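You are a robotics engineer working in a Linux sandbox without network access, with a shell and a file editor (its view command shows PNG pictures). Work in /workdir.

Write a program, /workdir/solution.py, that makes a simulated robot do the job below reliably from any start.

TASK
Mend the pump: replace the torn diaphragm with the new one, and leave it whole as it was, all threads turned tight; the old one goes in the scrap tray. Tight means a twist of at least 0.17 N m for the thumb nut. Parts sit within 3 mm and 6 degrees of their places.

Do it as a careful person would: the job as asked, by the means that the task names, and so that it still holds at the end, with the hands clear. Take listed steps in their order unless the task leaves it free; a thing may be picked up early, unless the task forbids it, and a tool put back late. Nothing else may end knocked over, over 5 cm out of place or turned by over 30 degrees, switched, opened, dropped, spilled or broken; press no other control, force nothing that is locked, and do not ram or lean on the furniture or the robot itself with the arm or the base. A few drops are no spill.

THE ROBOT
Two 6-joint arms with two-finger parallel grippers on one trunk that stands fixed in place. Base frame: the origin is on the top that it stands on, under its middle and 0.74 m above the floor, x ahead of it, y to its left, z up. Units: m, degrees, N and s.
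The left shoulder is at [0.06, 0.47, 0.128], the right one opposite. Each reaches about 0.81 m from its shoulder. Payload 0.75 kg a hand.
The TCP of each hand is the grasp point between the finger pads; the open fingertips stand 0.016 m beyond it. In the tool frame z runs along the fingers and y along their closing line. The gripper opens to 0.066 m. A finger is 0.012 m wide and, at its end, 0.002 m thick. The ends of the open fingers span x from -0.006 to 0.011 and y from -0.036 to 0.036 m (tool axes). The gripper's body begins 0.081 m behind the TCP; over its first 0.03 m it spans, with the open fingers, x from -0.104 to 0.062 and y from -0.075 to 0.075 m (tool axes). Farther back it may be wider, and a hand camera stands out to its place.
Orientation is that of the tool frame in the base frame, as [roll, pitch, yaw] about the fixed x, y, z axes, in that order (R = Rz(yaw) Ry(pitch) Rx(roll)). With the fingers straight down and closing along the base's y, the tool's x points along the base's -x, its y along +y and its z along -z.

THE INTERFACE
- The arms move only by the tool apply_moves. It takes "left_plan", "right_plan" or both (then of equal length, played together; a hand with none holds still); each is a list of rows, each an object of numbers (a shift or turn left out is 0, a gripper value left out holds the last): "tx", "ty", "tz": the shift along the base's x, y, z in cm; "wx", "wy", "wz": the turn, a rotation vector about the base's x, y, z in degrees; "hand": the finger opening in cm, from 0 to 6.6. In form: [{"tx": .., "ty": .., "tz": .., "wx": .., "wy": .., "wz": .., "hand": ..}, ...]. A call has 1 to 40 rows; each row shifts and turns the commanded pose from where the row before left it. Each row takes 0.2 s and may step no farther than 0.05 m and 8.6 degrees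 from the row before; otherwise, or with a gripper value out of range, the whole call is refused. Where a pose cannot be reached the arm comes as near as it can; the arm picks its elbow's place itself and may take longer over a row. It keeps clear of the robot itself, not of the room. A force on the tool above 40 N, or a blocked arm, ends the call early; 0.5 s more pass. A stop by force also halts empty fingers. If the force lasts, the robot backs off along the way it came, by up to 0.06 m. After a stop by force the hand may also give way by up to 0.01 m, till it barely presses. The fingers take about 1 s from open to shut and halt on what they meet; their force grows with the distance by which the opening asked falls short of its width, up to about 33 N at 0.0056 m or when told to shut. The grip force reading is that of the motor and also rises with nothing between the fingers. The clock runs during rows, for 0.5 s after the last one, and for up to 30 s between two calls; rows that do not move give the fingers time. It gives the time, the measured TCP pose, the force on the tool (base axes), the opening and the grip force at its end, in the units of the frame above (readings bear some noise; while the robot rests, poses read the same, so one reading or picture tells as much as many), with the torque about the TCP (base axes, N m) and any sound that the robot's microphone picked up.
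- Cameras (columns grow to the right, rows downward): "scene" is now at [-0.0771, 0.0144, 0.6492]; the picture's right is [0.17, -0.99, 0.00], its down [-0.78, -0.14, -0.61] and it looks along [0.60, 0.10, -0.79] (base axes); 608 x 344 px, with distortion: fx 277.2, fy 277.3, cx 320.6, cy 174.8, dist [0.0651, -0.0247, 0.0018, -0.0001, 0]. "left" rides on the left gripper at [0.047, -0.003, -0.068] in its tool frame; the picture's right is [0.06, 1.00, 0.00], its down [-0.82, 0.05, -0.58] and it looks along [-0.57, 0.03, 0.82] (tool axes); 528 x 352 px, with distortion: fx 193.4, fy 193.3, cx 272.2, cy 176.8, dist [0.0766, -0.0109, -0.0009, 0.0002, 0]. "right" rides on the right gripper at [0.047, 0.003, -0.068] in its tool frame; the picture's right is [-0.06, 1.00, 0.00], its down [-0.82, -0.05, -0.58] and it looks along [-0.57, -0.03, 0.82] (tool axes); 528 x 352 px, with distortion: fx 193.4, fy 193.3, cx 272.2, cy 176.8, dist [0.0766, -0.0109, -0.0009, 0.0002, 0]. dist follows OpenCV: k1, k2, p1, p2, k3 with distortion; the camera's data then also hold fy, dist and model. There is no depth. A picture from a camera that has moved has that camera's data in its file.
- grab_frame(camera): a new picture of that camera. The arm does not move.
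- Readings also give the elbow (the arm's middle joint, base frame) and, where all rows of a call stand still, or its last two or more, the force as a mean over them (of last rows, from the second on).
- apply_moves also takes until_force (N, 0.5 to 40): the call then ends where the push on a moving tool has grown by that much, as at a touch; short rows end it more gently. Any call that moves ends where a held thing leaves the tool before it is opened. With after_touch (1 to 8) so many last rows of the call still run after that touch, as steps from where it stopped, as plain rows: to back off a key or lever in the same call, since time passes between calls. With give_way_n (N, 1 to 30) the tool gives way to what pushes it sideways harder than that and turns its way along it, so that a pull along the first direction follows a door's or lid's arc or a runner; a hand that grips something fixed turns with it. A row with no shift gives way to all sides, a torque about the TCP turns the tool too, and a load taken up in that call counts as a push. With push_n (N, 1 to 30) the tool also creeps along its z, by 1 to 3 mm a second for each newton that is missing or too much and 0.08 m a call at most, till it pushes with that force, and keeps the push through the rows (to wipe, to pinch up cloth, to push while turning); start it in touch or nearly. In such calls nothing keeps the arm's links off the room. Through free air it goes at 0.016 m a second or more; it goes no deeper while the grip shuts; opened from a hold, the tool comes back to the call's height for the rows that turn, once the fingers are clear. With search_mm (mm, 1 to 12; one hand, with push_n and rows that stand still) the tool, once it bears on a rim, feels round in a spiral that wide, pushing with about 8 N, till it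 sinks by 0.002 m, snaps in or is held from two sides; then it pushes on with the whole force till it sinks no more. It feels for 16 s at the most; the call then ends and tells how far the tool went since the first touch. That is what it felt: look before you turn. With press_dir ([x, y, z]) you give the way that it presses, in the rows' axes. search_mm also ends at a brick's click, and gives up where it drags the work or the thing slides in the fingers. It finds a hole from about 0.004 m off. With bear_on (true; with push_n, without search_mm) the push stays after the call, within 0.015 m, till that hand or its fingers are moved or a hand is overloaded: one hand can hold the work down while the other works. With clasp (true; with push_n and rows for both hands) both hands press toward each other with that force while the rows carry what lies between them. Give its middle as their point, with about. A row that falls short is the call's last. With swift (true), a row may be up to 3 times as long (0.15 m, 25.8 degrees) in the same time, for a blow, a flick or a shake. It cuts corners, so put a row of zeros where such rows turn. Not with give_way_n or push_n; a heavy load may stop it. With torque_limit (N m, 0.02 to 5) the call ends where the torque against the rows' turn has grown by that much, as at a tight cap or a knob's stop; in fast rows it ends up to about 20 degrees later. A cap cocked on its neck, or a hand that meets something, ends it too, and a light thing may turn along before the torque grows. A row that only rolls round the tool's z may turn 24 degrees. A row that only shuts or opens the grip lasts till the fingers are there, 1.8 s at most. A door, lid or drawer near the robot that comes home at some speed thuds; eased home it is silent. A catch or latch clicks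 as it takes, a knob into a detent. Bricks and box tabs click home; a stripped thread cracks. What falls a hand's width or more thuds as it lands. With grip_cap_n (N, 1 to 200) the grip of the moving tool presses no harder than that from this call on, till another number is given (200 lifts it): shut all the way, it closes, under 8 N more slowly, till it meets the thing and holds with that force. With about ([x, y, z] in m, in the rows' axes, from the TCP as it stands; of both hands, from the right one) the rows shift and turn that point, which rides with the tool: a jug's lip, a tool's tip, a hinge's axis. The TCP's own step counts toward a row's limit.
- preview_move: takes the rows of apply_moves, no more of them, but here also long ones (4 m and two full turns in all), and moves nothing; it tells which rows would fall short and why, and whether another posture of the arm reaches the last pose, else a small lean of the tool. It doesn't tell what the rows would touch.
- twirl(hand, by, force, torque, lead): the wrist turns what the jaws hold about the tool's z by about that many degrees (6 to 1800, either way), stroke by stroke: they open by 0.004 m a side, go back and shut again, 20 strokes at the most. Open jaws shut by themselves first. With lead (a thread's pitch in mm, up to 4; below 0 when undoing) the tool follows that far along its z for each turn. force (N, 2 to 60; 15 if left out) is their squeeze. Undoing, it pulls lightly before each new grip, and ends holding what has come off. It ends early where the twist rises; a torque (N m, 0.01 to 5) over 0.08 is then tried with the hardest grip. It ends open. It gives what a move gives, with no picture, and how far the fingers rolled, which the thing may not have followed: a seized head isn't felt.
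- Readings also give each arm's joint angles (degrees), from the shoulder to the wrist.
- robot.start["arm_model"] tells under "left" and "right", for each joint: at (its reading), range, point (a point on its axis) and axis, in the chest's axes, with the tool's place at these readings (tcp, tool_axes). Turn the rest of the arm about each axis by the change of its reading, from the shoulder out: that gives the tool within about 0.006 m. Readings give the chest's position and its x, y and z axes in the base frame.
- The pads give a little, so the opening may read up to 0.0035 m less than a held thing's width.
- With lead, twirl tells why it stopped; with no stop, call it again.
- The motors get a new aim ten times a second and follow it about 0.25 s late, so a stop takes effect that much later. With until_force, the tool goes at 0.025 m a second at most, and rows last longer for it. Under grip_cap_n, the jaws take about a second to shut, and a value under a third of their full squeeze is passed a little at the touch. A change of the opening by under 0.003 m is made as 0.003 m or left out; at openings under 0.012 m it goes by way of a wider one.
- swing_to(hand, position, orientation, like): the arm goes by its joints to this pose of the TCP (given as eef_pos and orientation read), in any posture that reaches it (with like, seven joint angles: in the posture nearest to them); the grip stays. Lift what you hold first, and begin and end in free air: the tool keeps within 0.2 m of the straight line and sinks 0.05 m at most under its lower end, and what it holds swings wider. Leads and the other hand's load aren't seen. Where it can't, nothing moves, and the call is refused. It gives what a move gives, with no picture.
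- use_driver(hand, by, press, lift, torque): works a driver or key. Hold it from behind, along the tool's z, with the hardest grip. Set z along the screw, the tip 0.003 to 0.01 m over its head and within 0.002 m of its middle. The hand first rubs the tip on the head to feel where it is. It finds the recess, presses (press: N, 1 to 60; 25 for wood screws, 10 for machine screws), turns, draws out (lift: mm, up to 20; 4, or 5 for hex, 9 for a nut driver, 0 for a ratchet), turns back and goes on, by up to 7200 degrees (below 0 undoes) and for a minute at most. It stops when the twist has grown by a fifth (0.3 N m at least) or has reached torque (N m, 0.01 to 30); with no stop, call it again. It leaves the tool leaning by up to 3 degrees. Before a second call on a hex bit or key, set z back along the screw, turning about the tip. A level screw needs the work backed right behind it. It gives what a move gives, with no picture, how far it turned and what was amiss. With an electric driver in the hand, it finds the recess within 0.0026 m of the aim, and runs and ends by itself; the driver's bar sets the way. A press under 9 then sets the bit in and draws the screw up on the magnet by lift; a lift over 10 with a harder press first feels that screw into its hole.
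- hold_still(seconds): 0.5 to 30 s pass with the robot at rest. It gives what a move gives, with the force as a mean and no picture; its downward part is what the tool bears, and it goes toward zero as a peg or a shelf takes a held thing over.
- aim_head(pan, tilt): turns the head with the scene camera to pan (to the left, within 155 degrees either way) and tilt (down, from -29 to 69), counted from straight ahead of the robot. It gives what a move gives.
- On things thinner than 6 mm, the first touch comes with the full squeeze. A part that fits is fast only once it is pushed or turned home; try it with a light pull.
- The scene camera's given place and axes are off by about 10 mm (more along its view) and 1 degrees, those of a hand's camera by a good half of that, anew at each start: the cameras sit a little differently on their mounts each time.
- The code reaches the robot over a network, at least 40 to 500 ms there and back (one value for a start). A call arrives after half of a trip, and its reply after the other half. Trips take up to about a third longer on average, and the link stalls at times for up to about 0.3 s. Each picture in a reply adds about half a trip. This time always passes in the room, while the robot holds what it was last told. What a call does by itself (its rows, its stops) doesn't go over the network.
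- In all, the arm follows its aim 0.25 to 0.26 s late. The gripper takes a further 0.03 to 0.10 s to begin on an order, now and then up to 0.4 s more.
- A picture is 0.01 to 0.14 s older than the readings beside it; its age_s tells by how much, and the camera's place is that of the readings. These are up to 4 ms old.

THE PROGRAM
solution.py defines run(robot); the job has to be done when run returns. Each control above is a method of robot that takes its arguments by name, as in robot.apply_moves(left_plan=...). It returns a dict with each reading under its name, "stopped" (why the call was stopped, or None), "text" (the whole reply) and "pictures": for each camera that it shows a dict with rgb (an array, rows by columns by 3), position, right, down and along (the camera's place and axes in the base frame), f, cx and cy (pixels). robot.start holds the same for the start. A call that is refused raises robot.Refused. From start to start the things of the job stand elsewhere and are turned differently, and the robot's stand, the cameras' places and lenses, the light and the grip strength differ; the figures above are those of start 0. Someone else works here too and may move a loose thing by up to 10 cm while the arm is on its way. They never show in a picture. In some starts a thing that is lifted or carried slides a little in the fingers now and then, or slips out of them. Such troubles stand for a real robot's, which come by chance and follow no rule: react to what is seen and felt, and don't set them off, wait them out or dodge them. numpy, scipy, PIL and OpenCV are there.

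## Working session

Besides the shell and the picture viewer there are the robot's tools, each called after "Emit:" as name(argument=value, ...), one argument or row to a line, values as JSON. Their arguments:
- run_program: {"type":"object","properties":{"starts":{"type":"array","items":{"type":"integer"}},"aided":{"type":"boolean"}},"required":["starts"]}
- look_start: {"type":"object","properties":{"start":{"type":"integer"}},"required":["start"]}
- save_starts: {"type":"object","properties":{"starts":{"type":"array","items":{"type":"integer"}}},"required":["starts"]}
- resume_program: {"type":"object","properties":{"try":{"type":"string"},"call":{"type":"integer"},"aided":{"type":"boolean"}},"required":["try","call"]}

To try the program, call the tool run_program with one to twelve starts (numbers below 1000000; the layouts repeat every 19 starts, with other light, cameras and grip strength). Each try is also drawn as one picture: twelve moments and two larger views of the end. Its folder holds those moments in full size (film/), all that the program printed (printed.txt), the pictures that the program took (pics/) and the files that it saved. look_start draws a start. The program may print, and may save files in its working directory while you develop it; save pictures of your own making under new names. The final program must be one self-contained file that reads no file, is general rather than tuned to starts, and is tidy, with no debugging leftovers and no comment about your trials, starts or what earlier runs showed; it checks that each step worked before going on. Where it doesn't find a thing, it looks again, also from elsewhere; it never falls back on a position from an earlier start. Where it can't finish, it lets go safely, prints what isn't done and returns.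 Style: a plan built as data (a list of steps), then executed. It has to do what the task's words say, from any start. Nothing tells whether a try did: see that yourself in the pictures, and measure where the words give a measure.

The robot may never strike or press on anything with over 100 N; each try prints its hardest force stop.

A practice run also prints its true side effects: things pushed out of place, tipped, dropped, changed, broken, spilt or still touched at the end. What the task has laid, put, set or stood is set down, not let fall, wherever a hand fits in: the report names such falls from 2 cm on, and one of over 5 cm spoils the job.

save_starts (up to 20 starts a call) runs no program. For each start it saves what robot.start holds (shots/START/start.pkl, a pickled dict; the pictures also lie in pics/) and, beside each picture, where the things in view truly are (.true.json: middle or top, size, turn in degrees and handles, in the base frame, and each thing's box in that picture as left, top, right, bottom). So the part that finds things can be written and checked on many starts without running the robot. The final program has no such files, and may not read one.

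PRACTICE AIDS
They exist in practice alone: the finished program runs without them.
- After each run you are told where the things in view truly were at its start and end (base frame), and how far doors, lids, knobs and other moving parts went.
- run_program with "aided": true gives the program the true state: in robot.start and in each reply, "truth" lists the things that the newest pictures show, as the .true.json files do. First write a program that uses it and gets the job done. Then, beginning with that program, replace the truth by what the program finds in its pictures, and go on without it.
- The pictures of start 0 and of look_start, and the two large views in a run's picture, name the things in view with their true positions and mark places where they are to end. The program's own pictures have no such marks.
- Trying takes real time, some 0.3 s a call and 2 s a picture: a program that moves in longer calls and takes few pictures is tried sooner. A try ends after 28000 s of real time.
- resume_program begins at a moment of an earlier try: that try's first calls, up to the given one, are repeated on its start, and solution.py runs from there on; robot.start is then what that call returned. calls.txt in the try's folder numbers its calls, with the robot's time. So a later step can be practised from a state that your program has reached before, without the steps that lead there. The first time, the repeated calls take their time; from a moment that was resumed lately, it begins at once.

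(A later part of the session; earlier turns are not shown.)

```bash
cd /workdir; cat src/c_edges.py src/d_parts.py
```

```text
# ---------------------------------------------------------------- edge models

class Shape:
    """Boxes, cylinders and flat marks, with the points on their edges that a camera may see."""

    def __init__(self, *members):
        self.boxes, self.cylinders, self.flanks, self.edges = [], [], [], np.zeros((0, 14))
        for shape, offset in members:
            self.boxes += [(centre + offset, half) for centre, half in shape.boxes]
            self.cylinders += [(centre + offset, *rest) for centre, *rest in shape.cylinders]
            self.flanks += [(centre + offset, *rest) for centre, *rest in shape.flanks]
            self.edges = np.vstack([self.edges, shape.edges + np.r_[offset, np.zeros(11)]])

    def add_edge(self, points, along, face_a, face_b, rounding=0.0, crease=True):
        columns = [np.broadcast_to(c, (len(points), np.shape(c)[-1]))
                   for c in (points, along, face_a, face_b, [rounding, crease])]
        self.edges = np.vstack([self.edges, np.hstack(columns)])
        return self

    def box(self, half_x, half_y, foot, top, counts, rounding=0.0, edges="tbv", creases="tbv"):
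        """Edges are t(op), b(ottom) and v(ertical); those without a crease show only in outline."""
        centre, half = UP * (foot + top) / 2, np.array([half_x, half_y, (top - foot) / 2])
        self.boxes.append((centre, half))
        for a, side_b, side_c in product(range(3), (-1, 1), (-1, 1)):
            face_b, face_c = side_b * AXES[(a + 1) % 3], side_c * AXES[(a + 2) % 3]
            sort = "v" if a == 2 else "t" if (face_b + face_c)[2] > 0 else "b"
            if sort in edges:
                shares = np.linspace(-1, 1, counts[a] + 2)[1:-1, None]
                points = centre + (face_b + face_c) * (half - rounding) + shares * AXES[a] * half
                self.add_edge(points, AXES[a], face_b, face_c, rounding, sort in creases)
        return self

    def ring(self, centre, radius, count, face=UP, rim=False):
        outward = at(0, circle(1, count))
        return self.add_edge(centre + radius * outward, np.cross(UP, outward), face, outward if rim else face)

    def cylinder(self, centre, radius, half, axis=2, rim=0, flank=0):
        centre = np.array(centre, float)
        self.cylinders.append((centre, radius, half, axis))
        if flank:
            self.flanks.append((centre, radius, half, flank))
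        for face in (UP, -UP) if rim else ():
            self.ring(centre + face * half, radius, rim, face, True)
        return self

    def line(self, a, b, count, face=UP):
        along = np.subtract(b, a)
        return self.add_edge(np.linspace(a, b, count + 2)[1:-1], along / np.linalg.norm(along), face, face)

    def solids(self):
        """Centre, half size and rounding of boxes that enclose the shape."""
        return [(centre, half, 0.0) for centre, half in self.boxes] + [
            (centre, np.where(AXES[axis], max(half - 0.4 * radius, 0), 0), radius)
            for centre, radius, half, axis in self.cylinders]

    def outline(self, eye):
        """Points and directions of the edges that face the eye."""
        points, along, face_a, face_b, rounding, crease = np.split(self.edges, [3, 6, 9, 12, 13], 1)
        sight = eye - points
        sees_a, sees_b = (sight * face_a).sum(1) > 0, (sight * face_b).sum(1) > 0
        outward = np.cross(along, sight)
        outward *= np.sign((outward * (face_a + face_b)).sum(1))[:, None]
        outward /= np.linalg.norm(outward, axis=1)[:, None] + 1e-12
        both = sees_a & sees_b
        shown = (sees_a ^ sees_b) | (both & (crease[:, 0] > 0))
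        points = [(points + rounding * np.where(both[:, None], (face_a + face_b) * 0.707, outward))[shown]]
        along = [along[shown]]
        for centre, radius, half, count in self.flanks:
            toward = (eye - centre) * (1 - UP)
            near = radius / (np.linalg.norm(toward) + 1e-9)
            for side in (-1, 1) if near < 0.66 else ():
                touch = near * (near * toward + side * np.sqrt(1 - near ** 2) * np.cross(UP, toward))
                points.append(centre + touch + np.linspace(-half, half, count + 2)[1:-1, None] * UP)
                along.append(np.tile(UP, (count, 1)))
        return np.vstack(points), np.vstack(along)

    def hides(self, eye, points, grow=-0.0004):
        """Which of the points lie in or behind this shape, seen from the eye."""
        ray = points - eye
        ray = np.where(np.abs(ray) < 1e-9, 1e-9, ray)
        end, hidden = 1 - 0.0012 / np.linalg.norm(ray, axis=1), np.zeros(len(points), bool)
        for centre, half in self.boxes:
            a, b = (centre - half - grow - eye) / ray, (centre + half + grow - eye) / ray
            enter, leave = np.minimum(a, b).max(1), np.maximum(a, b).min(1)
            hidden |= (enter < leave) & (enter < end) & (leave > 0)
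        for centre, radius, half, axis in self.cylinders:
            flat, offset = 1 - AXES[axis], eye - centre
            square, mixed = ray ** 2 @ flat, ray @ (offset * flat)
            root = np.sqrt(np.maximum(mixed ** 2 - square * (offset ** 2 @ flat - (radius + grow) ** 2), 0))
            a, b = (-half - grow - offset[axis]) / ray[:, axis], (half + grow - offset[axis]) / ray[:, axis]
            enter = np.maximum((-mixed - root) / square, np.minimum(a, b))
            leave = np.minimum((-mixed + root) / square, np.maximum(a, b))
            hidden |= (enter < leave) & (enter < end) & (leave > 0)
        return hidden


def visible_edges(view, shape, pose, covers):
    """Points, pixels and pixel normals of the edges of a shape at a pose in the camera's frame."""
    eye = inv(pose)[:3, 3]
    points, along = shape.outline(eye)
    seen = carry(pose, points)
    pixels = view.project(seen)
    tangent = view.project(carry(pose, points + 1e-4 * along)) - pixels
    length = np.linalg.norm(tangent, axis=1)
    keep = (seen[:, 2] > 0.015) & (pixels > 3).all(1) & (pixels < (view.width - 4, view.height - 4)).all(1)
    keep &= (length * seen[:, 2] > 0.25e-4 * view.picture["f"]) & ~shape.hides(eye, points)
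    for cover, cover_pose in covers:
        keep &= ~cover.hides(inv(cover_pose)[:3, 3], carry(inv(cover_pose), seen), 0.0005)
    keep[keep] = view.mask[tuple(np.rint(pixels[keep]).astype(int).T[::-1])] == 0
    return points[keep], pixels[keep], tangent[keep, ::-1] * (1, -1) / length[keep, None]


def nearest_edges(image, pixels, normals, reach):
    """Along each normal, the offset and strength of the likeliest edge in the picture."""
    steps = np.arange(-reach - 1.5, reach + 1.51, 0.5)
    lines = pixels[:, None] + steps[:, None] * normals[:, None]
    profile = sum(cv2.remap(image, (lines + k * normals[:, None, ::-1] * (1, -1)).astype(np.float32), None,
                            cv2.INTER_CUBIC, borderMode=cv2.BORDER_REPLICATE) for k in (-1, 0, 1)) / 3
    slope = np.linalg.norm(profile[:, 2:] - profile[:, :-2], axis=2)
    left, middle, right, steps = slope[:, :-2], slope[:, 1:-1], slope[:, 2:], steps[2:-2]
    score = ((middle >= left) & (middle > right)) * np.sqrt(middle) * np.exp(-0.5 * (steps / (0.8 * reach)) ** 2)
    pick = np.arange(len(pixels)), score.argmax(1)
    curve = np.minimum(left[pick] - 2 * middle[pick] + right[pick], -1e-6)
    offsets = steps[pick[1]] + 0.5 * np.clip(0.5 * (left[pick] - right[pick]) / curve, -1, 1)
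    return offsets, middle[pick] * (score[pick] > 0)


def slopes(function, size):
    """Jacobian at zero."""
    value = function(np.zeros(size))
    return np.stack([(function(step) - value) * 1e5 for step in np.eye(size) * 1e-5], -1)


Fit = namedtuple("Fit", "quality pose information")


def fit_edges(view, shape, pose, guess, spread, reaches, covers):
    """Move a shape from a pose on to the picture's edges, held by a guess with its covariance."""
    hold = np.linalg.inv(spread)
    for reach in reaches:
        points, pixels, normals = visible_edges(view, shape, pose, covers)
        if len(points) < 20:
            return Fit(0.0, pose, None)
        offsets, strengths = nearest_edges(view.image, pixels, normals, reach)
        moves = slopes(lambda step: (view.project(carry(pose @ twist(step), points)) * normals).sum(1), 6)
        step, strayed = np.zeros(6), untwist(inv(guess) @ pose)
        for scale in (0.9, 0.5, 0.3, 0.3):
            misses = (offsets - moves @ step) / max(scale * reach, 0.4)
            weighted = moves.T * ramp(strengths, 2, 12) / (1 + misses ** 2) ** 2
            step = np.linalg.solve(weighted @ moves + hold, weighted @ offsets - hold @ strayed)
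        pose = pose @ twist(step)
    return Fit(np.mean((np.abs(offsets - moves @ step) < 0.8) & (strengths > 4)), pose, weighted @ moves)


def measure(view, shape, guess, spread, covers=(), pinned=None, tries=16):
    """The best fit from several starts; pinned points are known to show near where the guess has them."""
    scatter = spread
    if pinned is not None:
        moves = slopes(lambda step: view.project(carry(guess @ twist(step), pinned)).ravel(), 6)
        scatter = np.linalg.inv(np.linalg.inv(spread) + moves.T @ moves / 2.0 ** 2)
    chance, best = np.random.default_rng(0), Fit(0.0, guess, None)
    for attempt in range(tries):
        start = guess @ twist(np.linalg.cholesky(scatter) @ chance.normal(size=6) * (attempt > 1))
        reaches = (8, 6, 4, 3, 2, 1.5, 1.5) if attempt % 2 else (4, 3, 2, 1.5, 1.5)
        fit = fit_edges(view, shape, start, guess, spread, reaches, covers)
        best = max(best, fit, key=lambda f: f.quality)
        if attempt and best.quality > 0.9 - 0.02 * min(attempt, 8):
            break
    return best


# ---------------------------------------------------------------- the things
# Each thing's frame has its origin under its middle. The pump's x runs along the arrow on its head.

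STUD, STUD_TIP = 0.0185, 0.149
DIAPHRAGM_SEAT, HEAD_SEAT = UP * 0.098, UP * 0.110
NUT_SEATS = [np.array([side * STUD, side * STUD, 0.138]) for side in (-1, 1)]
THREAD_LENGTH, THREAD_TURNS = 0.005, 6.25
DISCS = circle(0.0107, 4)


def stand_shape():
    shape = Shape().box(0.0745, 0.0545, 0, 0.012, (30, 22, 2), 0.001, edges="tb")
    shape.box(0.04, 0.0295, 0.012, 0.036, (16, 12, 4), 0.002, creases="b")
    shape.cylinder((0, 0, 0.055), 0.017, 0.019, flank=8)
    shape.box(0.024, 0.024, 0.074, 0.098, (12, 12, 5), 0.0015, creases="")
    for x, y, _ in NUT_SEATS:
        shape.cylinder((x, y, 0.123), 0.0025, 0.025, flank=12)
    return shape


def diaphragm_shape():
    shape = Shape().box(0.027, 0.027, 0.0107, 0.012, (14, 14, 1), edges="tb", creases="b")
    shape.box(0.027, 0.027, 0, 0.0107, (10, 10, 2), edges="bv", creases="")
    for centre in at(0.012, DISCS):
        shape.ring(centre, 0.004, 12)
    return shape


def head_shape():
    shape = Shape().box(0.027, 0.027, 0, 0.028, (14, 14, 7), creases="t")
    for side in (-1, 1):
        shape.cylinder((side * 0.038, 0, 0.014), 0.006, 0.011, axis=0)
        shape.ring((side * STUD, side * STUD, 0.028), 0.0033, 12)
        arrow = at(0.028, [(-0.0122, 0), (-0.0122, 0.002), (0.0025, 0.002), (0.0025, 0.0057), (0.0128, 0)])
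        for a, b, count in zip(arrow, arrow[1:], (1, 6, 1, 4)):
            shape.line(a * (1, side, 1), b * (1, side, 1), count)
    return shape


def nut_shape():
    shape = Shape().cylinder((0, 0, 0.01125), 0.012, 0.00525, rim=32, flank=4)
    return shape.cylinder((0, 0, 0.003), 0.006, 0.003, flank=2).ring((0, 0, 0.0165), 0.0026, 12)


def arrow_cues(top):
    shaft = at(top, [(-0.009, 0), (-0.004, 0), (0.001, 0), (0.005, 0), (0.008, 0)])
    return [Cue("shade", shaft, at(top, border(0.012, 0.011, 3)[::2]), 0.1, 0.9),
            Cue("shade", at(top, [(0.004, 0.003), (0.004, -0.003)]),
                at(top, [(-0.007, 0.004), (-0.007, -0.004)]), -0.5, 0.6)]


def square_cues(top, ground="green"):
    inside = at(top, border(0.023, 0.023, 4))
    return [Cue(ground, at(top, border(0.034, 0.034, 4)), inside, 0.2, 0.9), Cue("dark", inside, None, -0.3, 0.8)]


def disc_cues():
    plain = at(0.012, border(0.02, 0.02, 2), circle(0.015, 8)[1::2])
    return [Cue("shade", at(0.012, [disc]), plain, 0.1, 0.6) for disc in DISCS]


def on_leaflet(across, heights):
    return np.array([(x, -0.0965 + 0.137 * z / 0.265, z) for x in across for z in heights])


def leaflet_cues():
    across, upward = np.linspace(-0.19, 0.19, 9), (0.04, 0.09, 0.14, 0.19, 0.24)
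    return [Cue("white", on_leaflet(across, upward), None, 0.05, 0.7),
            Cue("green", at(0, np.c_[across, np.full(9, -0.112)]), on_leaflet(across, [0.012]), -0.2, 1),
            Cue("white", on_leaflet(across, [0.252]), on_leaflet(across, [0.285]), -0.3, 0.8)] + [
        Cue("white", on_leaflet([s * 0.198], upward), on_leaflet([s * 0.225], upward), -0.4, 0.9) for s in (-1, 1)]


def sample(view, pose, points):
    """Log colours of the picture at points of a thing whose pose is in the camera's frame."""
    pixels = view.project(carry(pose, points))[None].astype(np.float32)
    return np.log(cv2.remap(view.image, pixels, None, cv2.INTER_LINEAR, borderMode=cv2.BORDER_REPLICATE)[0] + 8)


def arrow_shown(view, pose, top=0.028):
    """How clearly the head's arrow points along x."""
    wings = at(top, [(0.0038, 0.0033), (0.0038, -0.0033), (-0.011, 0.0012), (-0.011, -0.0012)])
    return sample(view, pose, wings).mean()


def holes_shown(view, pose):
    """How clearly the diaphragm's holes lie on the diagonal of the studs."""
    total = 0
    for x, y, _ in NUT_SEATS:
        around = np.median(sample(view, pose, at(0.012, circle(0.0052, 12, (x, y)))), axis=0)
        inside = sample(view, pose, at(0.012, circle(0.001, 4, (x, y)), circle(0.0024, 12, (x, y))))
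        total += np.linalg.norm(inside - around, axis=1).mean()
    return total


# yaws: tried by the search; alike: turns that only `mark` tells apart; same: turns that change nothing;
# grasps: the hand's yaws on it; hold: the TCP's height over its foot.
Kind = namedtuple("Kind", "shape cues yaws alike mark same grasps width opening top hold")
ANY_YAW = range(0, 360, 30)
NUT = Kind(nut_shape(),
           [Cue("metal", at(0.0165, circle(0.008, 8)), at(0.0165, circle(0.017, 12)), 0.1, 0.9),
            Cue("green", at(0.012, circle(0.021, 12)), at(0.0165, circle(0.009, 8)), 0.1, 0.8),
            Cue("warmth", at(0.0165, circle(0.0105, 12)), None, -0.15, 0.2)],
           [0], [0], None, ANY_YAW, ANY_YAW, 0.023, 0.042, 0.0165, 0.020)
DIAPHRAGM = Kind(diaphragm_shape(), disc_cues() + square_cues(0.012), range(0, 90, 10),
                 [0, 90], holes_shown, [0, 180], [0, 90, 180, 270], 0.054, 0.066, 0.012, 0.019)
HEAD = Kind(head_shape(), arrow_cues(0.028) + square_cues(0.028), range(0, 360, 10),
            [0, 180], arrow_shown, [0], [0, 180], 0.054, 0.066, 0.028, 0.027)
STAND = stand_shape()
TRAY = Shape().box(0.075, 0.06, 0, 0.03, (0, 0, 0), edges="")
TRAY_FLOOR = 0.004
PUMP_CUES = arrow_cues(0.138) + [
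    Cue("metal", at(0.1545, circle(0.008, 8, seat[:2])), at(0.138, circle(0.004, 4, seat[:2] * (1, -1))), 0, 0.9)
    for seat in NUT_SEATS] + [
    Cue("white", at(0.012, border(0.066, 0.046, 4)), None, 0, 0.8),
    Cue("green", at(0.012, border(0.088, 0.068, 4)), None, 0.1, 0.9),
    Cue("blue", at(0.036, border(0.033, 0.023, 4)), None, 0, 0.5)]
TRAY_CUES = [Cue("red", at(0.03, border(0.07, 0.055, 5)), None, 0.1, 1),
             Cue("red", at(0.03, border(0.072, 0.057, 8)), at(0.03, border(0.079, 0.064, 8)), 0, 1)]


class Thing:
    """A part of the pump: on its seat there, in a hand, or loose at a pose."""

    def __init__(self, name, kind, seat=None):
        self.name, self.kind, self.seat, self.pose = name, kind, seat, None
```

```bash
cd /workdir; cat src/e_arm.py src/f_room.py
```

```text
# ---------------------------------------------------------------- an arm

JOINTS = [0, 1, 3, 4, 5, 6]


class Chain:
    """The kinematics of an arm's six moving joints, in radians."""

    def __init__(self, start, side):
        model = start["arm_model"][side]
        chest = frame(start["chest position"], np.array(start["chest axes"]).T)
        self.zero, self.limits = np.radians(model["at"])[JOINTS], np.radians(model["range"])[JOINTS]
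        self.points = carry(chest, np.array(model["point"])[JOINTS])
        axes = np.array(model["axis"])[JOINTS] @ chest[:3, :3].T
        self.axes = axes / np.linalg.norm(axes, axis=1)[:, None]
        self.tool = chest @ frame(model["tcp"], Rotation.from_matrix(np.array(model["tool_axes"]).T).as_matrix())
        self.shoulder = self.points[1]
        self.anticlockwise = -np.sign(self.axes[5] @ self.tool[:3, 2])

    def links(self, joints):
        """The tool's pose, and a point on each joint with its axis."""
        moved, points, axes = np.eye(4), [], []
        for point, axis, angle in zip(self.points, self.axes, joints - self.zero):
            points.append(carry(moved, point))
            axes.append(moved[:3, :3] @ axis)
            rotation = turn(axis * angle)
            moved = moved @ frame(point - rotation @ point, rotation)
        return moved @ self.tool, np.array(points), np.array(axes)

    def pose(self, joints):
        return self.links(joints)[0]

    def jacobian(self, joints):
        pose, points, axes = self.links(joints)
        return pose, np.vstack([np.cross(axes, pose[:3, 3] - points).T, axes.T])

    def solve(self, pose, joints):
        for _ in range(30):
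            reached, moves = self.jacobian(joints)
            step = np.linalg.solve(moves.T @ moves + 1e-6 * np.eye(6), moves.T @ apart(pose, reached))
            joints = joints + step * 0.4 / max(np.abs(step).max(), 0.4)
            if np.abs(step).max() < 1e-5:
                break
        return joints

    def bearing(self, place):
        return np.degrees(np.arctan2(*(place - self.shoulder)[1::-1]))

    def posture(self, pose):
        """Joints with the elbow up that reach a pose with some room to spare, or None."""
        wrist = carry(pose, np.array([0, 0, -0.2]))
        if not 0.2 < np.linalg.norm(wrist - self.shoulder) < 0.597:
            return None
        joints = np.radians([self.bearing(wrist) * self.axes[0, 2], 10, 90, 0, 80, 0])
        joints[5] = np.radians(wrap(yaw_of(pose) - yaw_of(self.pose(joints)))) * self.anticlockwise
        joints = self.solve(pose, joints)
        low, high = self.limits.T + np.radians([[6], [-6]])
        folded = joints[4] > np.radians(113) and abs(joints[5]) > np.pi / 2
        fits = np.all((low < joints) & (joints < high)) and not folded
        return joints if fits and np.abs(apart(pose, self.pose(joints))).max() < 1e-3 else None


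class Calibration:
    """Kalman filter for what an arm's readings miss.

    Its state: joint offsets, the camera's place on the tool, and the poses of the pump and of one loose thing.
    """
    SLOTS = {"pump": slice(12, 18), "loose": slice(18, 24)}

    def __init__(self, chain, mount):
        self.chain, self.nominal_mount = chain, mount
        self.anchors = dict.fromkeys(self.SLOTS, np.eye(4))
        self.state = np.zeros(24)
        self.spread = np.diag(np.r_[0.015, 0.015, 0.015, 0.04, 0.04, 0.04, [0.005] * 3, [0.008] * 3, [0] * 12] ** 2)

    def tool(self, joints):
        return self.chain.pose(joints + self.state[:6])

    def mount(self):
        return self.nominal_mount @ twist(self.state[6:12])

    def place(self, slot):
        return self.anchors[slot] @ twist(self.state[self.SLOTS[slot]])

    def expect(self, slot, pose, height_error, lean_error):
        """Start afresh with an upright thing near this pose."""
        part = self.SLOTS[slot]
        self.anchors = {**self.anchors, slot: pose}
        self.state[part], self.spread[part], self.spread[:, part] = 0, 0, 0
        self.spread[part, part] = np.diag(np.array([0.02, 0.02, height_error, lean_error, lean_error, 0.15]) ** 2)

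    def linearise(self, slot, joints, state):
        """A slot's pose in the camera's frame (None: the tool's), its slopes, and what the state can't explain."""
        def seen(x):
            in_camera = inv(self.nominal_mount @ twist(x[6:12]))
            if slot is None:
                return in_camera
            return in_camera @ inv(self.chain.pose(joints + x[:6])) @ self.anchors[slot] @ twist(x[self.SLOTS[slot]])
        pose = seen(state)
        lever = np.eye(6)
        lever[:3, 3:] = -np.cross(AXES, (inv(pose) @ inv(self.mount()))[:3, 3]).T
        wobble = lever @ np.diag(np.repeat([0.0004, 0.0015], 3) ** 2) @ lever.T * (1 if slot else 0.01)
        return pose, slopes(lambda step: untwist(inv(pose) @ seen(state + step)), 24), wobble

    def predict(self, slot, joints):
        pose, moves, wobble = self.linearise(slot, joints, self.state)
        return pose, moves @ self.spread @ moves.T + wobble

    def update(self, slot, joints, fit):
        state = self.state
        for _ in range(3):
            pose, moves, wobble = self.linearise(slot, joints, state)
            noise = np.linalg.inv(fit.information + np.eye(6)) + wobble
            gain = self.spread @ moves.T @ np.linalg.inv(moves @ self.spread @ moves.T + noise)
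            state = self.state + gain @ (untwist(inv(pose) @ fit.pose) + moves @ (state - self.state))
        kept = np.eye(24) - gain @ moves
        self.state, self.spread = state, kept @ self.spread @ kept.T + gain @ noise @ gain.T


class Friction:
    """Kalman filter for how far each soft joint rests from its command: a sag, and a lag either way."""
    LAG = np.radians([0.15, 0.90, 0.47, 0.11, 0.15, 0.10])

    def __init__(self):
        self.state = np.r_[np.radians([0, -1, -0.25, 0, 0, 0]), self.LAG]
        self.spread = np.diag(np.radians([0.1, 0.3, 0.3, 0.15, 0.15, 0.1, 0.03, 0.1, 0.07, 0.03, 0.03, 0.03]) ** 2)

    def lead(self, way):
        return self.state[:6] + way * self.state[6:]

    def learn(self, way, travel, lead):
        far = np.abs(travel).max()
        self.spread += np.diag(np.r_[0.0003 + min(far, 0.5) * np.array([8, 20, 15, 12, 12, 6]) / 1000,
                                     (0.005 + 0.15 * min(far, 1)) * self.LAG] ** 2)
        for joint in np.flatnonzero(way):
            moves = np.r_[np.eye(6)[joint], np.eye(6)[joint] * way]
            miss = lead[joint] - moves @ self.state
            if abs(travel[joint]) > np.radians(0.08) or miss * way[joint] > 0:
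                gain = self.spread @ moves / (moves @ self.spread @ moves + np.radians(0.05) ** 2)
                self.state += gain * miss
                self.spread -= np.outer(gain, moves @ self.spread)
        self.state[6:] = np.clip(self.state[6:], 0.5 * self.LAG, 1.6 * self.LAG)


def finger_corners(gap, side):
    """Corners of a finger that the hand's camera sees, in the tool's frame."""
    corners = [(0.0088, 0, 0.016), (-0.00105, 0, 0.016), (-0.02317, 0.00619, -0.045),
               (0.00883, 0.0017, 0.016), (0.01704, 0.0199, -0.025)]
    return (corners + AXES[1] * gap / 2) * (1, side, 1)


def fingers_shape(gap):
    shape = Shape()
    for side in (-1, 1):
        corners = finger_corners(gap, side)
        for a, b, count in ((0, 1, 8), (1, 2, 40), (3, 4, 30)):
            shape.line(corners[a], corners[b], count, np.array([1, 0, -1.0]))
    return shape


class Arm:
    """Moves one arm to where it truly is meant to be, and takes its pictures."""

    def __init__(self, robot, side):
        self.robot, self.side = robot, side
        self.chain, self.friction = Chain(robot.start, side), Friction()
        camera = View(robot.start["pictures"][side]).place
        self.calibration = Calibration(self.chain, inv(self.read_pose(robot.start)) @ camera)
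        self.load = self.grip = self.command = None
        self.way = np.zeros(6)
        self.read(robot.start)

    def read_pose(self, reply):
        axes = Rotation.from_euler("xyz", reply[self.side + "_orientation"], degrees=True).as_matrix()
        return frame(reply[self.side + "_eef_pos"], axes)

    def read(self, reply):
        joints = np.radians(reply[self.side + "_joint angles"])[JOINTS]
        self.joints = (joints + self.chain.solve(self.read_pose(reply), joints)) / 2
        self.gap = reply[self.side + "_finger_gap"]
        self.lift, self.twist = reply[self.side + "_force"][2], reply[self.side + "_torque"][2]

    @property
    def pose(self):
        return self.calibration.tool(self.joints)

    def posture(self, pose):
        joints = self.chain.posture(pose)
        return None if joints is None else joints - self.calibration.state[:6]

    def take_command(self):
        """Give the arm a known command where it stands; at the start and after a stop it has none."""
        if self.command is None:
            command = self.joints + self.friction.lead(0)
            pose = self.chain.pose(command)
            self.read(self.robot.swing_to(
                hand=self.side, position=pose[:3, 3].tolist(), like=np.insert(np.degrees(command), 2, 0).tolist(),
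                orientation=Rotation.from_matrix(pose[:3, :3]).as_euler("xyz", degrees=True).tolist()))
            self.command, self.way = command, np.zeros(6)

    def play(self, commands, opening=None, **options):
        """Run through joint commands, one a row. Returns False if a torque limit ended the call."""
        poses = [self.chain.pose(command) for command in [self.command, *commands]]
        rows = [dict(zip(("tx", "ty", "tz", "wx", "wy", "wz"), (apart(b, a) * np.repeat([100, 180 / np.pi], 3)).tolist()))
                for a, b in zip(poses, poses[1:])]
        if opening is not None:
            rows = [dict(row, hand=100 * opening) for row in rows]
        for first in range(0, len(rows), 40):
            self.command = None
            reply = self.robot.apply_moves(**{self.side + "_plan": rows[first:first + 40]}, **options)
            self.read(reply)
            if self.load and self.gap < self.load.kind.width - 0.008:
                raise Lost(f"the {self.load.name} left the fingers")
            if reply["stopped"] and "torque_limit" in options:
                return False
            if reply["stopped"]:
                raise Setback(f"the {self.side} arm was stopped: {reply['stopped']}")
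        self.command = commands[-1]
        return True

    def follow(self, path, free=True):
        """Lead each joint along a path by its sag and its lag; in free air, learn both on arrival."""
        self.take_command()
        before, aim, way, commands = self.joints, self.joints, np.zeros(6), []
        for joints in path:
            moving = np.abs(joints - aim) > np.radians(0.025)
            way, aim = np.where(moving, np.sign(joints - aim), way), np.where(moving, joints, aim)
            commands.append(np.where(way, aim + self.friction.lead(way), self.command))
        self.play(commands + commands[-1:] * 2)
        self.way = np.where(way, way, self.way)
        if free:
            self.friction.learn(way, self.joints - before, self.command - self.joints)

    def sweep(self, joints):
        """Go to a posture with all joints turning evenly."""
        poses = [self.chain.pose(q) for q in np.linspace(self.joints, joints, 9)]
        steps = np.array([apart(b, a) for a, b in zip(poses, poses[1:])])
        rows = 8 * max(np.linalg.norm(steps[:, :3], axis=1).max() / 0.025,
                       np.linalg.norm(steps[:, 3:], axis=1).max() / np.radians(6))
        self.follow(np.linspace(self.joints, joints, int(rows) + 2)[1:])

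    def move(self, pose, step=0.012, free=True):
        """Go to a nearby pose in a straight line."""
        start, offsets = self.pose, self.calibration.state[:6]
        way = apart(pose, start)
        rows = int(max(np.linalg.norm(way[:3]) / step, np.linalg.norm(way[3:]) / np.radians(5))) + 1
        path = [self.joints + offsets]
        for row in range(rows):
            path.append(self.chain.solve(between(start, pose, (row + 1) / rows), path[-1]))
        self.follow(path[1:] - offsets, free)

    def settle(self, pose, level=0.0004, height=0.0012):
        """Creep on to a pose, sparing the two stiff joints where the wrist can make up for them."""
        allowed = np.r_[level, level, height, [np.radians(0.4)] * 3]
        for _ in range(6):
            reached, moves = self.chain.jacobian(self.joints + self.calibration.state[:6])
            miss, moves = apart(pose, reached) / allowed, moves / allowed[:, None]
            if np.linalg.norm(miss) < 1.4:
                return
            options = []
            for stiff in ((), (1,), (2,), (1, 2)):
                used, step = [0, *stiff, 3, 4, 5], np.zeros(6)
                step[used] = np.linalg.lstsq(moves[:, used], miss, rcond=None)[0]
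                jolt = sum(np.sum((moves[:, j] * np.radians(0.05 if step[j] * self.way[j] > 0 else 0.12)) ** 2)
                           for j in stiff)
                options.append((np.sum((moves @ step - miss) ** 2) + jolt, step))
            self.follow([self.joints + min(options, key=lambda option: option[0])[1]])

    def lower(self, pose, push=6):
        """Go straight down to a pose in short steps. Returns how far above it the hand came to bear."""
        aim = height = self.pose[2, 3] - pose[2, 3]
        idle = max(self.lift, 0)
        while height > 0.0015 and height - aim < 0.007 and self.lift < idle + push + 3:
            aim = max(aim - 0.0035, 0) if aim > 0.0015 else aim - 0.002
            self.move(shifted(pose, UP * aim), 0.02, free=False)
            height, idle = self.pose[2, 3] - pose[2, 3], min(idle, max(self.lift, 0))
        return height

    def fingers(self, opening, force=None):
        """Set the fingers, with the joints eased so that the hand neither presses nor creeps."""
        self.take_command()
        self.play([self.joints + self.friction.lead(0)])
        self.way = np.zeros(6)
        self.play([self.command] * 2, opening, **({"grip_cap_n": force} if force else {}))

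    def roll(self, angle, opening=None, **options):
        """Turn the last joint alone to an angle, in degrees anticlockwise from above."""
        self.take_command()
        goal = np.r_[self.command[:5], np.radians(angle) * self.chain.anticlockwise]
        rows = int(abs(goal[5] - self.command[5]) / np.radians(23)) + 1
        first = [self.command] * (opening is not None)
        return self.play(first + list(np.linspace(self.command, goal, rows + 1)[1:]), opening, **options)

    @property
    def rolled(self):
        return np.degrees(self.joints[5]) * self.chain.anticlockwise

    def look(self):
        """A picture from the hand, with the fingers masked."""
        picture = self.robot.grab_frame(camera=self.side)["pictures"][self.side]
        mount = self.calibration.mount()
        view = View(picture, self.pose @ mount)
        for side, edge in ((-1, 0), (1, view.width)):
            tip, far_tip, root, ridge_tip, ridge = view.project(carry(inv(mount), finger_corners(self.gap, side)))
            root = far_tip + (root - far_tip) * (view.height - far_tip[1]) / (root[1] - far_tip[1])
            knee = ridge_tip + (ridge - ridge_tip) * 35 / max(ridge[1] - ridge_tip[1], 12)
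            corners = [ridge_tip, tip, far_tip, root, (edge, view.height), (edge, knee[1] - 8), knee]
            cv2.fillPoly(view.mask, [np.rint(corners).astype(np.int32)], 1)
        view.mask = cv2.dilate(view.mask, np.ones((7, 7), np.uint8))
        return view

    def covers(self):
        """What the hand holds, as it stands before the camera."""
        return [(self.load.kind.shape, inv(self.calibration.mount()) @ self.grip)] if self.load else []

    def observe(self, view, slot, shape, pinned=None, least=0.6, tries=16):
        """Fit a shape where the calibration expects it, and learn from a good fit."""
        guess, spread = self.calibration.predict(slot, self.joints)
        fit = measure(view, shape, guess, spread, self.covers(), pinned, tries)
        if fit.quality >= least:
            self.calibration.update(slot, self.joints, fit)
        return fit if fit.quality >= least else None


# ---------------------------------------------------------------- keeping clear

Block = namedtuple("Block", "pose centre half rounding")
BENCH = Block(np.eye(4), -UP, np.array([9, 9, 1.0]), 0.0)
POLE = [Block(np.eye(4), UP * 0.02, UP * 0.02, 0.058),
        Block(frame((-0.095, 0, 0.345), turn((0, -0.333, 0))), np.zeros(3), UP * 0.29, 0.038)]


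def leaflet_blocks(pose):
    board = pose @ frame((0, -0.028, 0.1325), turn((-0.477, 0, 0)))
    return [Block(board, np.array([0, 0.03, 0]), np.array([0.21, 0.03, 0.149]), 0.02),
            Block(pose, UP * 0.01, np.array([0.21, 0.0965, 0.01]), 0.02)]


def shell(low, high):
    """Points on the faces of a box."""
    axes = [np.linspace(a, b, int((b - a) / 0.014) + 2) for a, b in zip(low, high)]
    points = np.array(list(product(*axes)))
    return points[(np.isclose(points, low) | np.isclose(points, high)).any(1)]


GRIPPER = np.vstack([shell((-0.03, -0.076, -0.103), (0.03, 0.076, -0.068)),
                     shell((0.03, -0.014, -0.092), (0.063, 0.014, -0.064)),
                     shell((-0.108, -0.026, -0.145), (-0.03, 0.026, -0.09)),
                     shell((-0.033, -0.033, -0.2), (0.033, 0.033, -0.1))])
FINGER = np.vstack([np.linspace(a, b, 7) for a, b in (
    ((0.009, 0.003, 0.016), (0.028, 0.034, -0.06)), ((-0.002, 0.003, 0.016), (-0.028, 0.034, -0.06)),
    ((0.003, 0, 0.016), (0, 0, -0.06)))])


def clearances(arm, postures, blocks, gap=0.066):
    """For each posture, the least distance from the arm, its hand and its load to the blocks."""
    hand = [GRIPPER] + [(FINGER + AXES[1] * gap / 2) * (1, side, 1) for side in (-1, 1)]
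    for centre, half, rounding in arm.load.kind.shape.solids() if arm.load else ():
        hand.append(carry(arm.grip, shell(centre - half - 0.8 * rounding, centre + half + 0.8 * rounding)))
    hand, bodies = np.vstack(hand), []
    for joints in postures:
        pose, points, _ = arm.chain.links(joints + arm.calibration.state[:6])
        bodies.append(np.vstack([carry(pose, hand), *np.linspace(points[1:4], points[2:5], 10)]))
    bodies, thickness = np.array(bodies), np.r_[np.zeros(len(hand)), np.full(30, 0.035)]
    least = np.full(len(bodies), np.inf)
    for pose, centre, half, rounding in blocks:
        beyond = np.abs(carry(inv(pose), bodies) - centre) - half
        distance = np.linalg.norm(np.maximum(beyond, 0), axis=2) + np.minimum(beyond.max(2), 0)
        least = np.minimum(least, (distance - thickness).min(1) - rounding)
    return least


def raised(arm, joints, height, reach):
    """A posture with the same roll, the fingers down, at least so high and at most so far out."""
    place = arm.chain.pose(joints)[:3, 3]
    outward = (place - arm.chain.shoulder) * (1, 1, 0)
    lifted = np.r_[place[:2], max(place[2], height)]
    for inward in np.arange(max(1 - reach / np.linalg.norm(outward), 0), 0.7, 0.04):
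        posture = arm.chain.posture(fingers_down(lifted - outward * inward, arm.chain.bearing(place)))
        if posture is not None:
            return np.r_[posture[:5], joints[5]]
    return joints


def best_route(arm, goal, blocks):
    """Postures that lead up, over and down to the goal, as clear and as short as may be."""
    start, options = arm.joints, [[goal]]
    for height, reach in [(h, 0.6) for h in (0.09, 0.14, 0.21, 0.26, 0.33)] + [(0.22, 0.3), (0.33, 0.3)]:
        up, over = raised(arm, start, min(height, 0.22), 0.6), raised(arm, goal, min(height, 0.22), 0.6)
        a, b = raised(arm, start, height, reach), raised(arm, goal, height, reach)
        options += [[up, a, *middle, b, over, goal] for middle in ([], [np.r_[a[:5], b[5]]], [np.r_[b[:5], a[5]]])]
    best = (np.inf, None)
    for route in options:
        legs = [(a, b) for a, b in zip([start] + route, route) if np.abs(b - a).max() > 0.02 or b is goal]
        lengths = [np.linalg.norm((b - a) * (0.45, 0.45, 0.35, 0.2, 0.2, 0.1)) for a, b in legs]
        cost = sum(lengths) + 0.03 * len(legs)
        if cost < best[0]:
            postures = np.vstack([np.linspace(*leg, int(length / 0.02) + 2) for leg, length in zip(legs, lengths)])
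            room = clearances(arm, postures, blocks + [BENCH._replace(rounding=0.025)], arm.gap)
            cost += np.sum(ramp(room, 0.03, -0.07) ** 2) * 20
            if cost < best[0] and room.min() > min(0.003, room[0] - 0.003, room[-1] - 0.003):
                best = (cost, [b for _, b in legs])
    return best[1]
```

```bash
cd /workdir; sed -n 1,330p src/g_job.py
```

```text
# ---------------------------------------------------------------- the job

CARRY_FORCE, SPIN_FORCE, FULL_FORCE = 16, 10, 200
NUT_GRASP_HEIGHT = 0.160
TIGHT, AIMED_TWIST = 0.2, 0.25
PROBES = [(0, 0), (0, 0), *circle(0.0016, 6), *circle(0.003, 6)]


def grasp(kind, yaw, pitch=0.0):
    """The tool's pose on a thing, in the thing's frame."""
    tilted = upright(UP * kind.hold, yaw) @ frame(axes=turn((0, np.radians(pitch), 0)))
    return tilted @ fingers_down((0.002, 0, 0), 0)


class Job:
    """What is known of the bench, and the actions that the plan is made of."""

    def __init__(self, robot):
        self.robot = robot
        self.arms = [Arm(robot, side) for side in ("left", "right")]
        self.nuts = [Thing(f"{which} nut", NUT, seat) for which, seat in zip(("first", "second"), NUT_SEATS)]
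        self.head = Thing("head", HEAD, HEAD_SEAT)
        self.torn = Thing("torn diaphragm", DIAPHRAGM, DIAPHRAGM_SEAT)
        self.new = Thing("new diaphragm", DIAPHRAGM)
        self.things = [*self.nuts, self.head, self.torn, self.new]
        self.fitter = self.pump = self.tray = self.leaflet = self.free = None
        self.resting, self.calibrated = set(), set()

    # ---- getting about

    def other(self, arm):
        return self.arms[arm is self.arms[0]]

    def holder(self, thing):
        return next((arm for arm in self.arms if arm.load is thing), None)

    def assembly(self):
        return Shape((STAND, np.zeros(3)), *((t.kind.shape, t.seat) for t in self.things if t.seat is not None))

    def blocks(self, but=(), pump=True):
        placed = [(t.kind.shape, t.pose) for t in self.things if t.pose is not None and t not in but]
        placed += [(TRAY, self.tray)] * (TRAY not in but) + [(self.assembly(), self.pump)] * pump
        blocks = [Block(pose, *solid) for shape, pose in placed if pose is not None for solid in shape.solids()]
        return blocks + POLE + ([] if self.leaflet is None else leaflet_blocks(self.leaflet))

    def room(self, arm, poses, blocks, gap=0.066):
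        """The clearance at the tightest of the poses; below zero if one is out of reach."""
        postures = [arm.posture(pose) for pose in poses]
        return -1 if any(q is None for q in postures) else clearances(arm, postures, blocks, gap).min()

    def choose(self, arm, options, blocks, gap=0.066, least=0.004):
        """Of (tool pose, handicap, value) options, the value whose pose has most room, straight down to it."""
        best = (-np.inf, None)
        for pose, handicap, value in sorted(options, key=lambda option: option[1]):
            posture = arm.posture(pose)
            if posture is not None and 0.03 - handicap > best[0]:
                room = self.room(arm, [shifted(pose, UP * h) for h in (0, 0.02, 0.045)], blocks, gap)
                merit = min(room, 0.03) - handicap - 0.002 * abs(posture[5]) - 0.001 * abs(posture[5] - arm.joints[5])
                if room > least and merit > best[0]:
                    best = (merit, value)
        return best[1]

    def travel(self, arm, pose):
        if self.other(arm) not in self.resting:
            self.rest(self.other(arm))
        self.resting.discard(arm)
        self.journey(arm, pose)

    def journey(self, arm, pose):
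        goal = arm.posture(pose)
        route = None if goal is None else best_route(arm, goal, self.blocks())
        if route is None:
            raise Setback(f"the {arm.side} arm has no clear way")
        for joints in route:
            arm.sweep(joints)
            if np.linalg.norm(apart(arm.calibration.tool(joints), arm.pose)[:3]) > 0.02:
                arm.command = None
                raise Setback(f"the {arm.side} arm fell short")

    def rest(self, arm):
        if arm not in self.resting:
            self.journey(arm, fingers_down(arm.chain.shoulder * (1, 1, 0) + (0.24, 0, 0.335), 0))
            self.resting.add(arm)

    def rest_both(self):
        for arm in self.arms:
            self.rest(arm)

    # ---- looking from the head

    def scan(self, pans, tilt=62):
        views = []
        for pan in pans:
            self.robot.aim_head(pan=pan, tilt=tilt)
            views.append(View(self.robot.grab_frame(camera="scene")["pictures"]["scene"]))
        return views

    def find_leaflet(self):
        views = [View(self.robot.start["pictures"]["scene"])] + self.scan((-130, -65, 0, 65, 130))
        score, pose = search(views, leaflet_cues(), (0.1, 0), 0.75, 0.01, range(0, 360, 4), count=1)[0]
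        self.leaflet = pose if score > 0.52 else None

    def spot(self, cues, step, yaws, least, views=(), fits=lambda pose: True):
        """The likeliest pose of something on the bench, from more and more turns of the head."""
        for pans, tilt in ((None, 0), ((0,), 62), ((45, -45), 55), ((90, -90), 66)):
            if pans:
                self.rest_both()
                views = self.scan(pans, tilt)
            found = [hit for view in views for hit in search([view], cues, (0.2, 0), 0.62, step, yaws)
                     if hit[0] > least and fits(hit[1])]
            if found:
                return max(found, key=lambda hit: hit[0])[1]
        return None

    def find_tray(self, views=()):
        self.tray = self.spot(TRAY_CUES, 0.005, range(0, 180, 6), 0.4, views)
        if self.tray is None:
            raise Setback("the scrap tray is not to be seen")

    def survey(self):
        self.rest_both()
        views = self.scan((50, -50, 0))
        self.pump = self.spot(PUMP_CUES, 0.003, range(0, 360, 10), 0.62, views)
        if self.pump is None:
            raise Setback("the pump is not to be seen")
        self.find_tray(views)
        self.new.pose = self.spot(DIAPHRAGM.cues, 0.0025, DIAPHRAGM.yaws, 0.74, views, self.unclaimed(self.new))
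        grid = level_grid((0.2, 0), 60, 0.01, 0.0)
        green = sum(top_view([view], "green", grid)[0] for view in views) > 0.5
        green = cv2.morphologyEx(green.astype(np.uint8), cv2.MORPH_CLOSE, np.ones((2, 2), np.uint8))
        self.free = np.c_[grid[..., :2].reshape(-1, 2), cv2.distanceTransform(green, cv2.DIST_L2, 5).ravel() * 0.01]
        self.fitter = min(self.arms, key=lambda arm: np.linalg.norm(arm.chain.shoulder - self.pump[:3, 3]))

    def unclaimed(self, thing):
        """A test that a pose is not that of another thing, nor of a picture on the leaflet."""
        others = [t.pose for t in self.things if t is not thing and t.pose is not None]

        def fits(pose):
            on_paper = self.leaflet is not None and np.all(np.abs((inv(self.leaflet) @ pose)[:2, 3]) < (0.19, 0.08))
            return not on_paper and span(pose, self.pump) > 0.04 and all(span(pose, o) > 0.03 for o in others)
        return fits

    # ---- looking from a hand

    def look(self, arm):
        """A picture from the hand. The first also finds the camera's place against the fingers."""
        view = arm.look()
        for _ in range(0 if arm in self.calibrated else 1):
            fingers = View(view.picture)
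            if not arm.observe(fingers, None, fingers_shape(arm.gap), least=0.55, tries=40):
                return view
            self.calibrated.add(arm)
            view = arm.look()
        return view

    def see_pump(self, arm, view=None, least=0.6):
        fit = arm.observe(view or self.look(arm), "pump", self.assembly(), least=least)
        self.pump = arm.calibration.place("pump")
        return fit

    def measure_pump(self):
        """Look at the pump from several sides, which calibrates the fitting arm for the work on it."""
        arm, good = self.fitter, 0
        bearing = arm.chain.bearing(self.pump[:3, 3])
        for turned, back, height in ((0, 0.03, 0.25), (70, 0.03, 0.22), (140, 0.02, 0.2), (-60, 0.04, 0.2),
                                     (-130, 0.02, 0.2), (0, 0.05, 0.195), (35, 0.06, 0.23), (-30, 0.0, 0.22)):
            pose = fingers_down((*self.pump[:2, 3], height), bearing + turned) @ frame((back, 0, 0))
            if good == 6 or self.room(arm, [pose], self.blocks()) < 0.012:
                continue
            self.travel(arm, pose)
            view = self.look(arm)
            good += bool(self.see_pump(arm, view, 0.65) if good else self.first_sight(arm, view))
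        if good < 3:
            raise Setback("the pump could not be measured")

    def first_sight(self, arm, view):
        score, pose = search([view], PUMP_CUES, self.pump[:2, 3], 0.07, 0.002, range(0, 360, 6), count=1)[0]
        if score < 0.4:
            return None
        arm.calibration.expect("pump", pose, 0.002, 0.004)
        guess, spread = arm.calibration.predict("pump", arm.joints)
        fit = measure(view, self.assembly(), guess, spread, pinned=at(0.15, circle(0.02, 2)), tries=40)
        if fit.quality < 0.65:
            return None
        if arrow_shown(view, fit.pose @ upright((0, 0, 0), 180), 0.138) > arrow_shown(view, fit.pose, 0.138):
            arm.calibration.expect("pump", pose @ upright((0, 0, 0), 180), 0.002, 0.004)
            fit = fit._replace(pose=fit.pose @ upright((0, 0, 0), 180))
        return arm.observe(view, "pump", self.assembly(), at(0.15, circle(0.02, 2)), 0.65, 40)

    def see_loose(self, arm, thing, view, radius=0.13):
        """Search the picture round where a loose thing should be, and measure it. True if it is there."""
        kind, calibration = thing.kind, arm.calibration
        base, fits = thing.pose[2, 3], self.unclaimed(thing)
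        for score, pose in search([view], kind.cues, thing.pose[:2, 3], radius, 0.0015, kind.yaws, base):
            if score > 0.45 and fits(pose):
                calibration.expect("loose", pose, *((0.001, 0.004) if kind is NUT else (0.003, 0.01)))
                if self.track(arm, thing, view, at(kind.top, circle(0.015, 2))):
                    return True
        return False

    def track(self, arm, thing, view, pinned=None):
        """Measure a loose thing where the arm last saw it, and which way round it lies."""
        fit = arm.observe(view, "loose", thing.kind.shape, pinned)
        if fit:
            turns = [upright((0, 0, 0), angle) for angle in thing.kind.alike]
            right = max(turns, key=lambda t: thing.kind.mark(view, fit.pose @ t)) if thing.kind.mark else turns[0]
            thing.pose = arm.calibration.place("loose") @ right
        return fit

    def viewpoints(self, arm, place):
        """Clear tool poses, best first, from which the hand's camera sees a place on the bench."""
        options, blocks, pump = [], self.blocks(), self.assembly()
        for yaw, (back, height) in product(range(0, 360, 30), ((0.01, 0.11), (0.06, 0.11), (0.02, 0.17),
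                                                               (0.1, 0.17), (0.03, 0.22), (0.14, 0.22))):
            pose = fingers_down((*place[:2], height), yaw) @ frame((back, 0, 0))
            posture, eye = arm.posture(pose), (inv(self.pump) @ pose @ arm.calibration.mount())[:3, 3]
            patch = carry(inv(self.pump), at(0.015, circle(0.025, 6, place[:2])))
            if posture is not None:
                hidden = pump.hides(eye, patch, 0.003).mean()
                options.append((height + back + 0.02 * abs(posture[5]) + 0.4 * hidden, pose))
        return (pose for _, pose in sorted(options, key=lambda o: o[0]) if self.room(arm, [pose], blocks) > 0.02)

    def sight(self, arm, thing):
        """Go and look at a loose thing with a hand, from a second side if the first shows nothing."""
        tried = []
        for pose in self.viewpoints(arm, thing.pose[:3, 3]):
            if not tried or pose[2, 3] > 0.15 and abs(wrap(yaw_of(pose) - yaw_of(tried[0]))) > 80:
                tried.append(pose)
                self.travel(arm, pose)
                if self.see_loose(arm, thing, self.look(arm)):
                    return True
                if len(tried) == 2:
                    break
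        return False

    def seek(self, thing):
        """Find a thing whose place is unknown."""
        kind = thing.kind
        thing.pose = self.spot(kind.cues, 0.0025, kind.yaws, 0.7, fits=self.unclaimed(thing))
        if thing.pose is None:
            raise Setback(f"the {thing.name} is not to be seen")

    def see_grip(self, arm, view):
        """Measure how the load sits in the fingers. Returns how far that is from what was thought."""
        kind, mount = arm.load.kind, arm.calibration.mount()
        to_load = np.kron(np.eye(2), arm.grip[:3, :3].T)
        for slide, swing in ((0.0008, 0.02), (0.004, 0.15)):
            errors = [max(slide, 0.0015), 0.0015, slide, 0.015, swing, 0.002 if kind is NUT else 0.04]
            fit = measure(view, kind.shape, inv(mount) @ arm.grip, to_load @ np.diag(np.square(errors)) @ to_load.T)
            if fit.quality > 0.65:
                before, arm.grip = arm.grip, mount @ fit.pose
                return np.linalg.norm(apart(arm.grip, before) * (1, 1, 1, 0.03, 0.03, 0.03))
        raise Setback(f"the {arm.load.name} does not show well in the fingers")

    # ---- taking and laying down

    def close_on(self, arm, thing, pose):
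        """Shut the fingers on a thing that lies between them at this pose."""
        arm.fingers(0, CARRY_FORCE)
        if abs(arm.gap - thing.kind.width) > 0.004:
            arm.fingers(thing.kind.opening)
            raise Setback(f"the fingers missed the {thing.name}")
        arm.load, arm.grip = thing, inv(arm.pose) @ pose
        arm.grip[1, 3] = 0
        thing.pose = None

    def let_go(self, arm, rise):
        thing, arm.load = arm.load, None
        arm.fingers(thing.kind.opening)
        arm.move(shifted(arm.pose, UP * rise))

    def descend(self, arm, pose, top):
        """Bring the open fingers down round something whose top is at this height."""
        arm.move(above := shifted(pose, UP * max(top + 0.022 - pose[2, 3], 0)))
        arm.settle(above, 0.0008, 0.002)
        if arm.lower(pose) > 0.004:
            raise Setback("the fingers met something on the way down")
        arm.settle(pose, 0.0007)

    def grasp_for(self, arm, thing, pose):
        options = [(pose @ grasp(thing.kind, yaw, pitch), abs(pitch) * 0.001, grasp(thing.kind, yaw, pitch))
                   for yaw, pitch in product(thing.kind.grasps, (0, -18, 18, -32, 32))]
        return self.choose(arm, options, self.blocks(but=[thing]), thing.kind.opening)

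    def take_up(self, thing, first):
        """Pick a loose thing off the bench, with the first arm if it can."""
        if thing.pose is None:
            self.seek(thing)
        reach = {arm: span(frame(arm.chain.shoulder), thing.pose) for arm in self.arms}
        for arm in sorted(self.arms, key=lambda arm: reach[arm] - 0.15 * (arm is first and reach[arm] < 0.54)):
            if reach[arm] > 0.68:
                continue
            if not self.sight(arm, thing):
                thing.pose = None
                raise Setback(f"the {thing.name} is not where it was")
            if (hold := self.grasp_for(arm, thing, thing.pose)) is not None:
                break
        else:
            raise Setback(f"no hand can get at the {thing.name}")
        planned = thing.pose
        self.travel(arm, shifted(planned @ hold, UP * 0.045))
        arm.fingers(thing.kind.opening)
        view = self.look(arm)
        if not (self.track(arm, thing, view) or self.see_loose(arm, thing, view)) or span(planned, thing.pose) > 0.012:
            raise Setback(f"the {thing.name} has been moved")
        hold = min((grasp_turn @ hold for grasp_turn in (upright((0, 0, 0), a) for a in range(0, 360, 30))),
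                   key=lambda h: np.linalg.norm(apart(thing.pose @ h, arm.pose)[3:]))
        self.descend(arm, thing.pose @ hold, thing.pose[2, 3] + thing.kind.top)
        if not self.track(arm, thing, self.look(arm)):
            raise Setback(f"the {thing.name} is not between the fingers")
        self.close_on(arm, thing, thing.pose)
        arm.move(shifted(arm.pose, UP * 0.04))
        self.see_grip(arm, self.look(arm))

    def take_off(self, thing):
        """Draw the head or the diaphragm up off the studs."""
        arm, kind = self.fitter, thing.kind
        options = [(self.pump @ frame(thing.seat) @ grasp(kind, yaw), 0, frame(thing.seat) @ grasp(kind, yaw))
                   for yaw in kind.grasps]
        if (hold := self.choose(arm, options, self.blocks(pump=False))) is None:
            raise Setback(f"there is no room to take the {thing.name}")
        self.travel(arm, shifted(self.pump @ hold, UP * (STUD_TIP + 0.04 - hold[2, 3])))
        arm.fingers(kind.opening)
        self.see_pump(arm)
        self.descend(arm, self.pump @ hold, STUD_TIP)
        self.see_pump(arm)
        self.close_on(arm, thing, self.pump @ frame(thing.seat))
        self.draw_off(arm)

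    def draw_off(self, arm):
```

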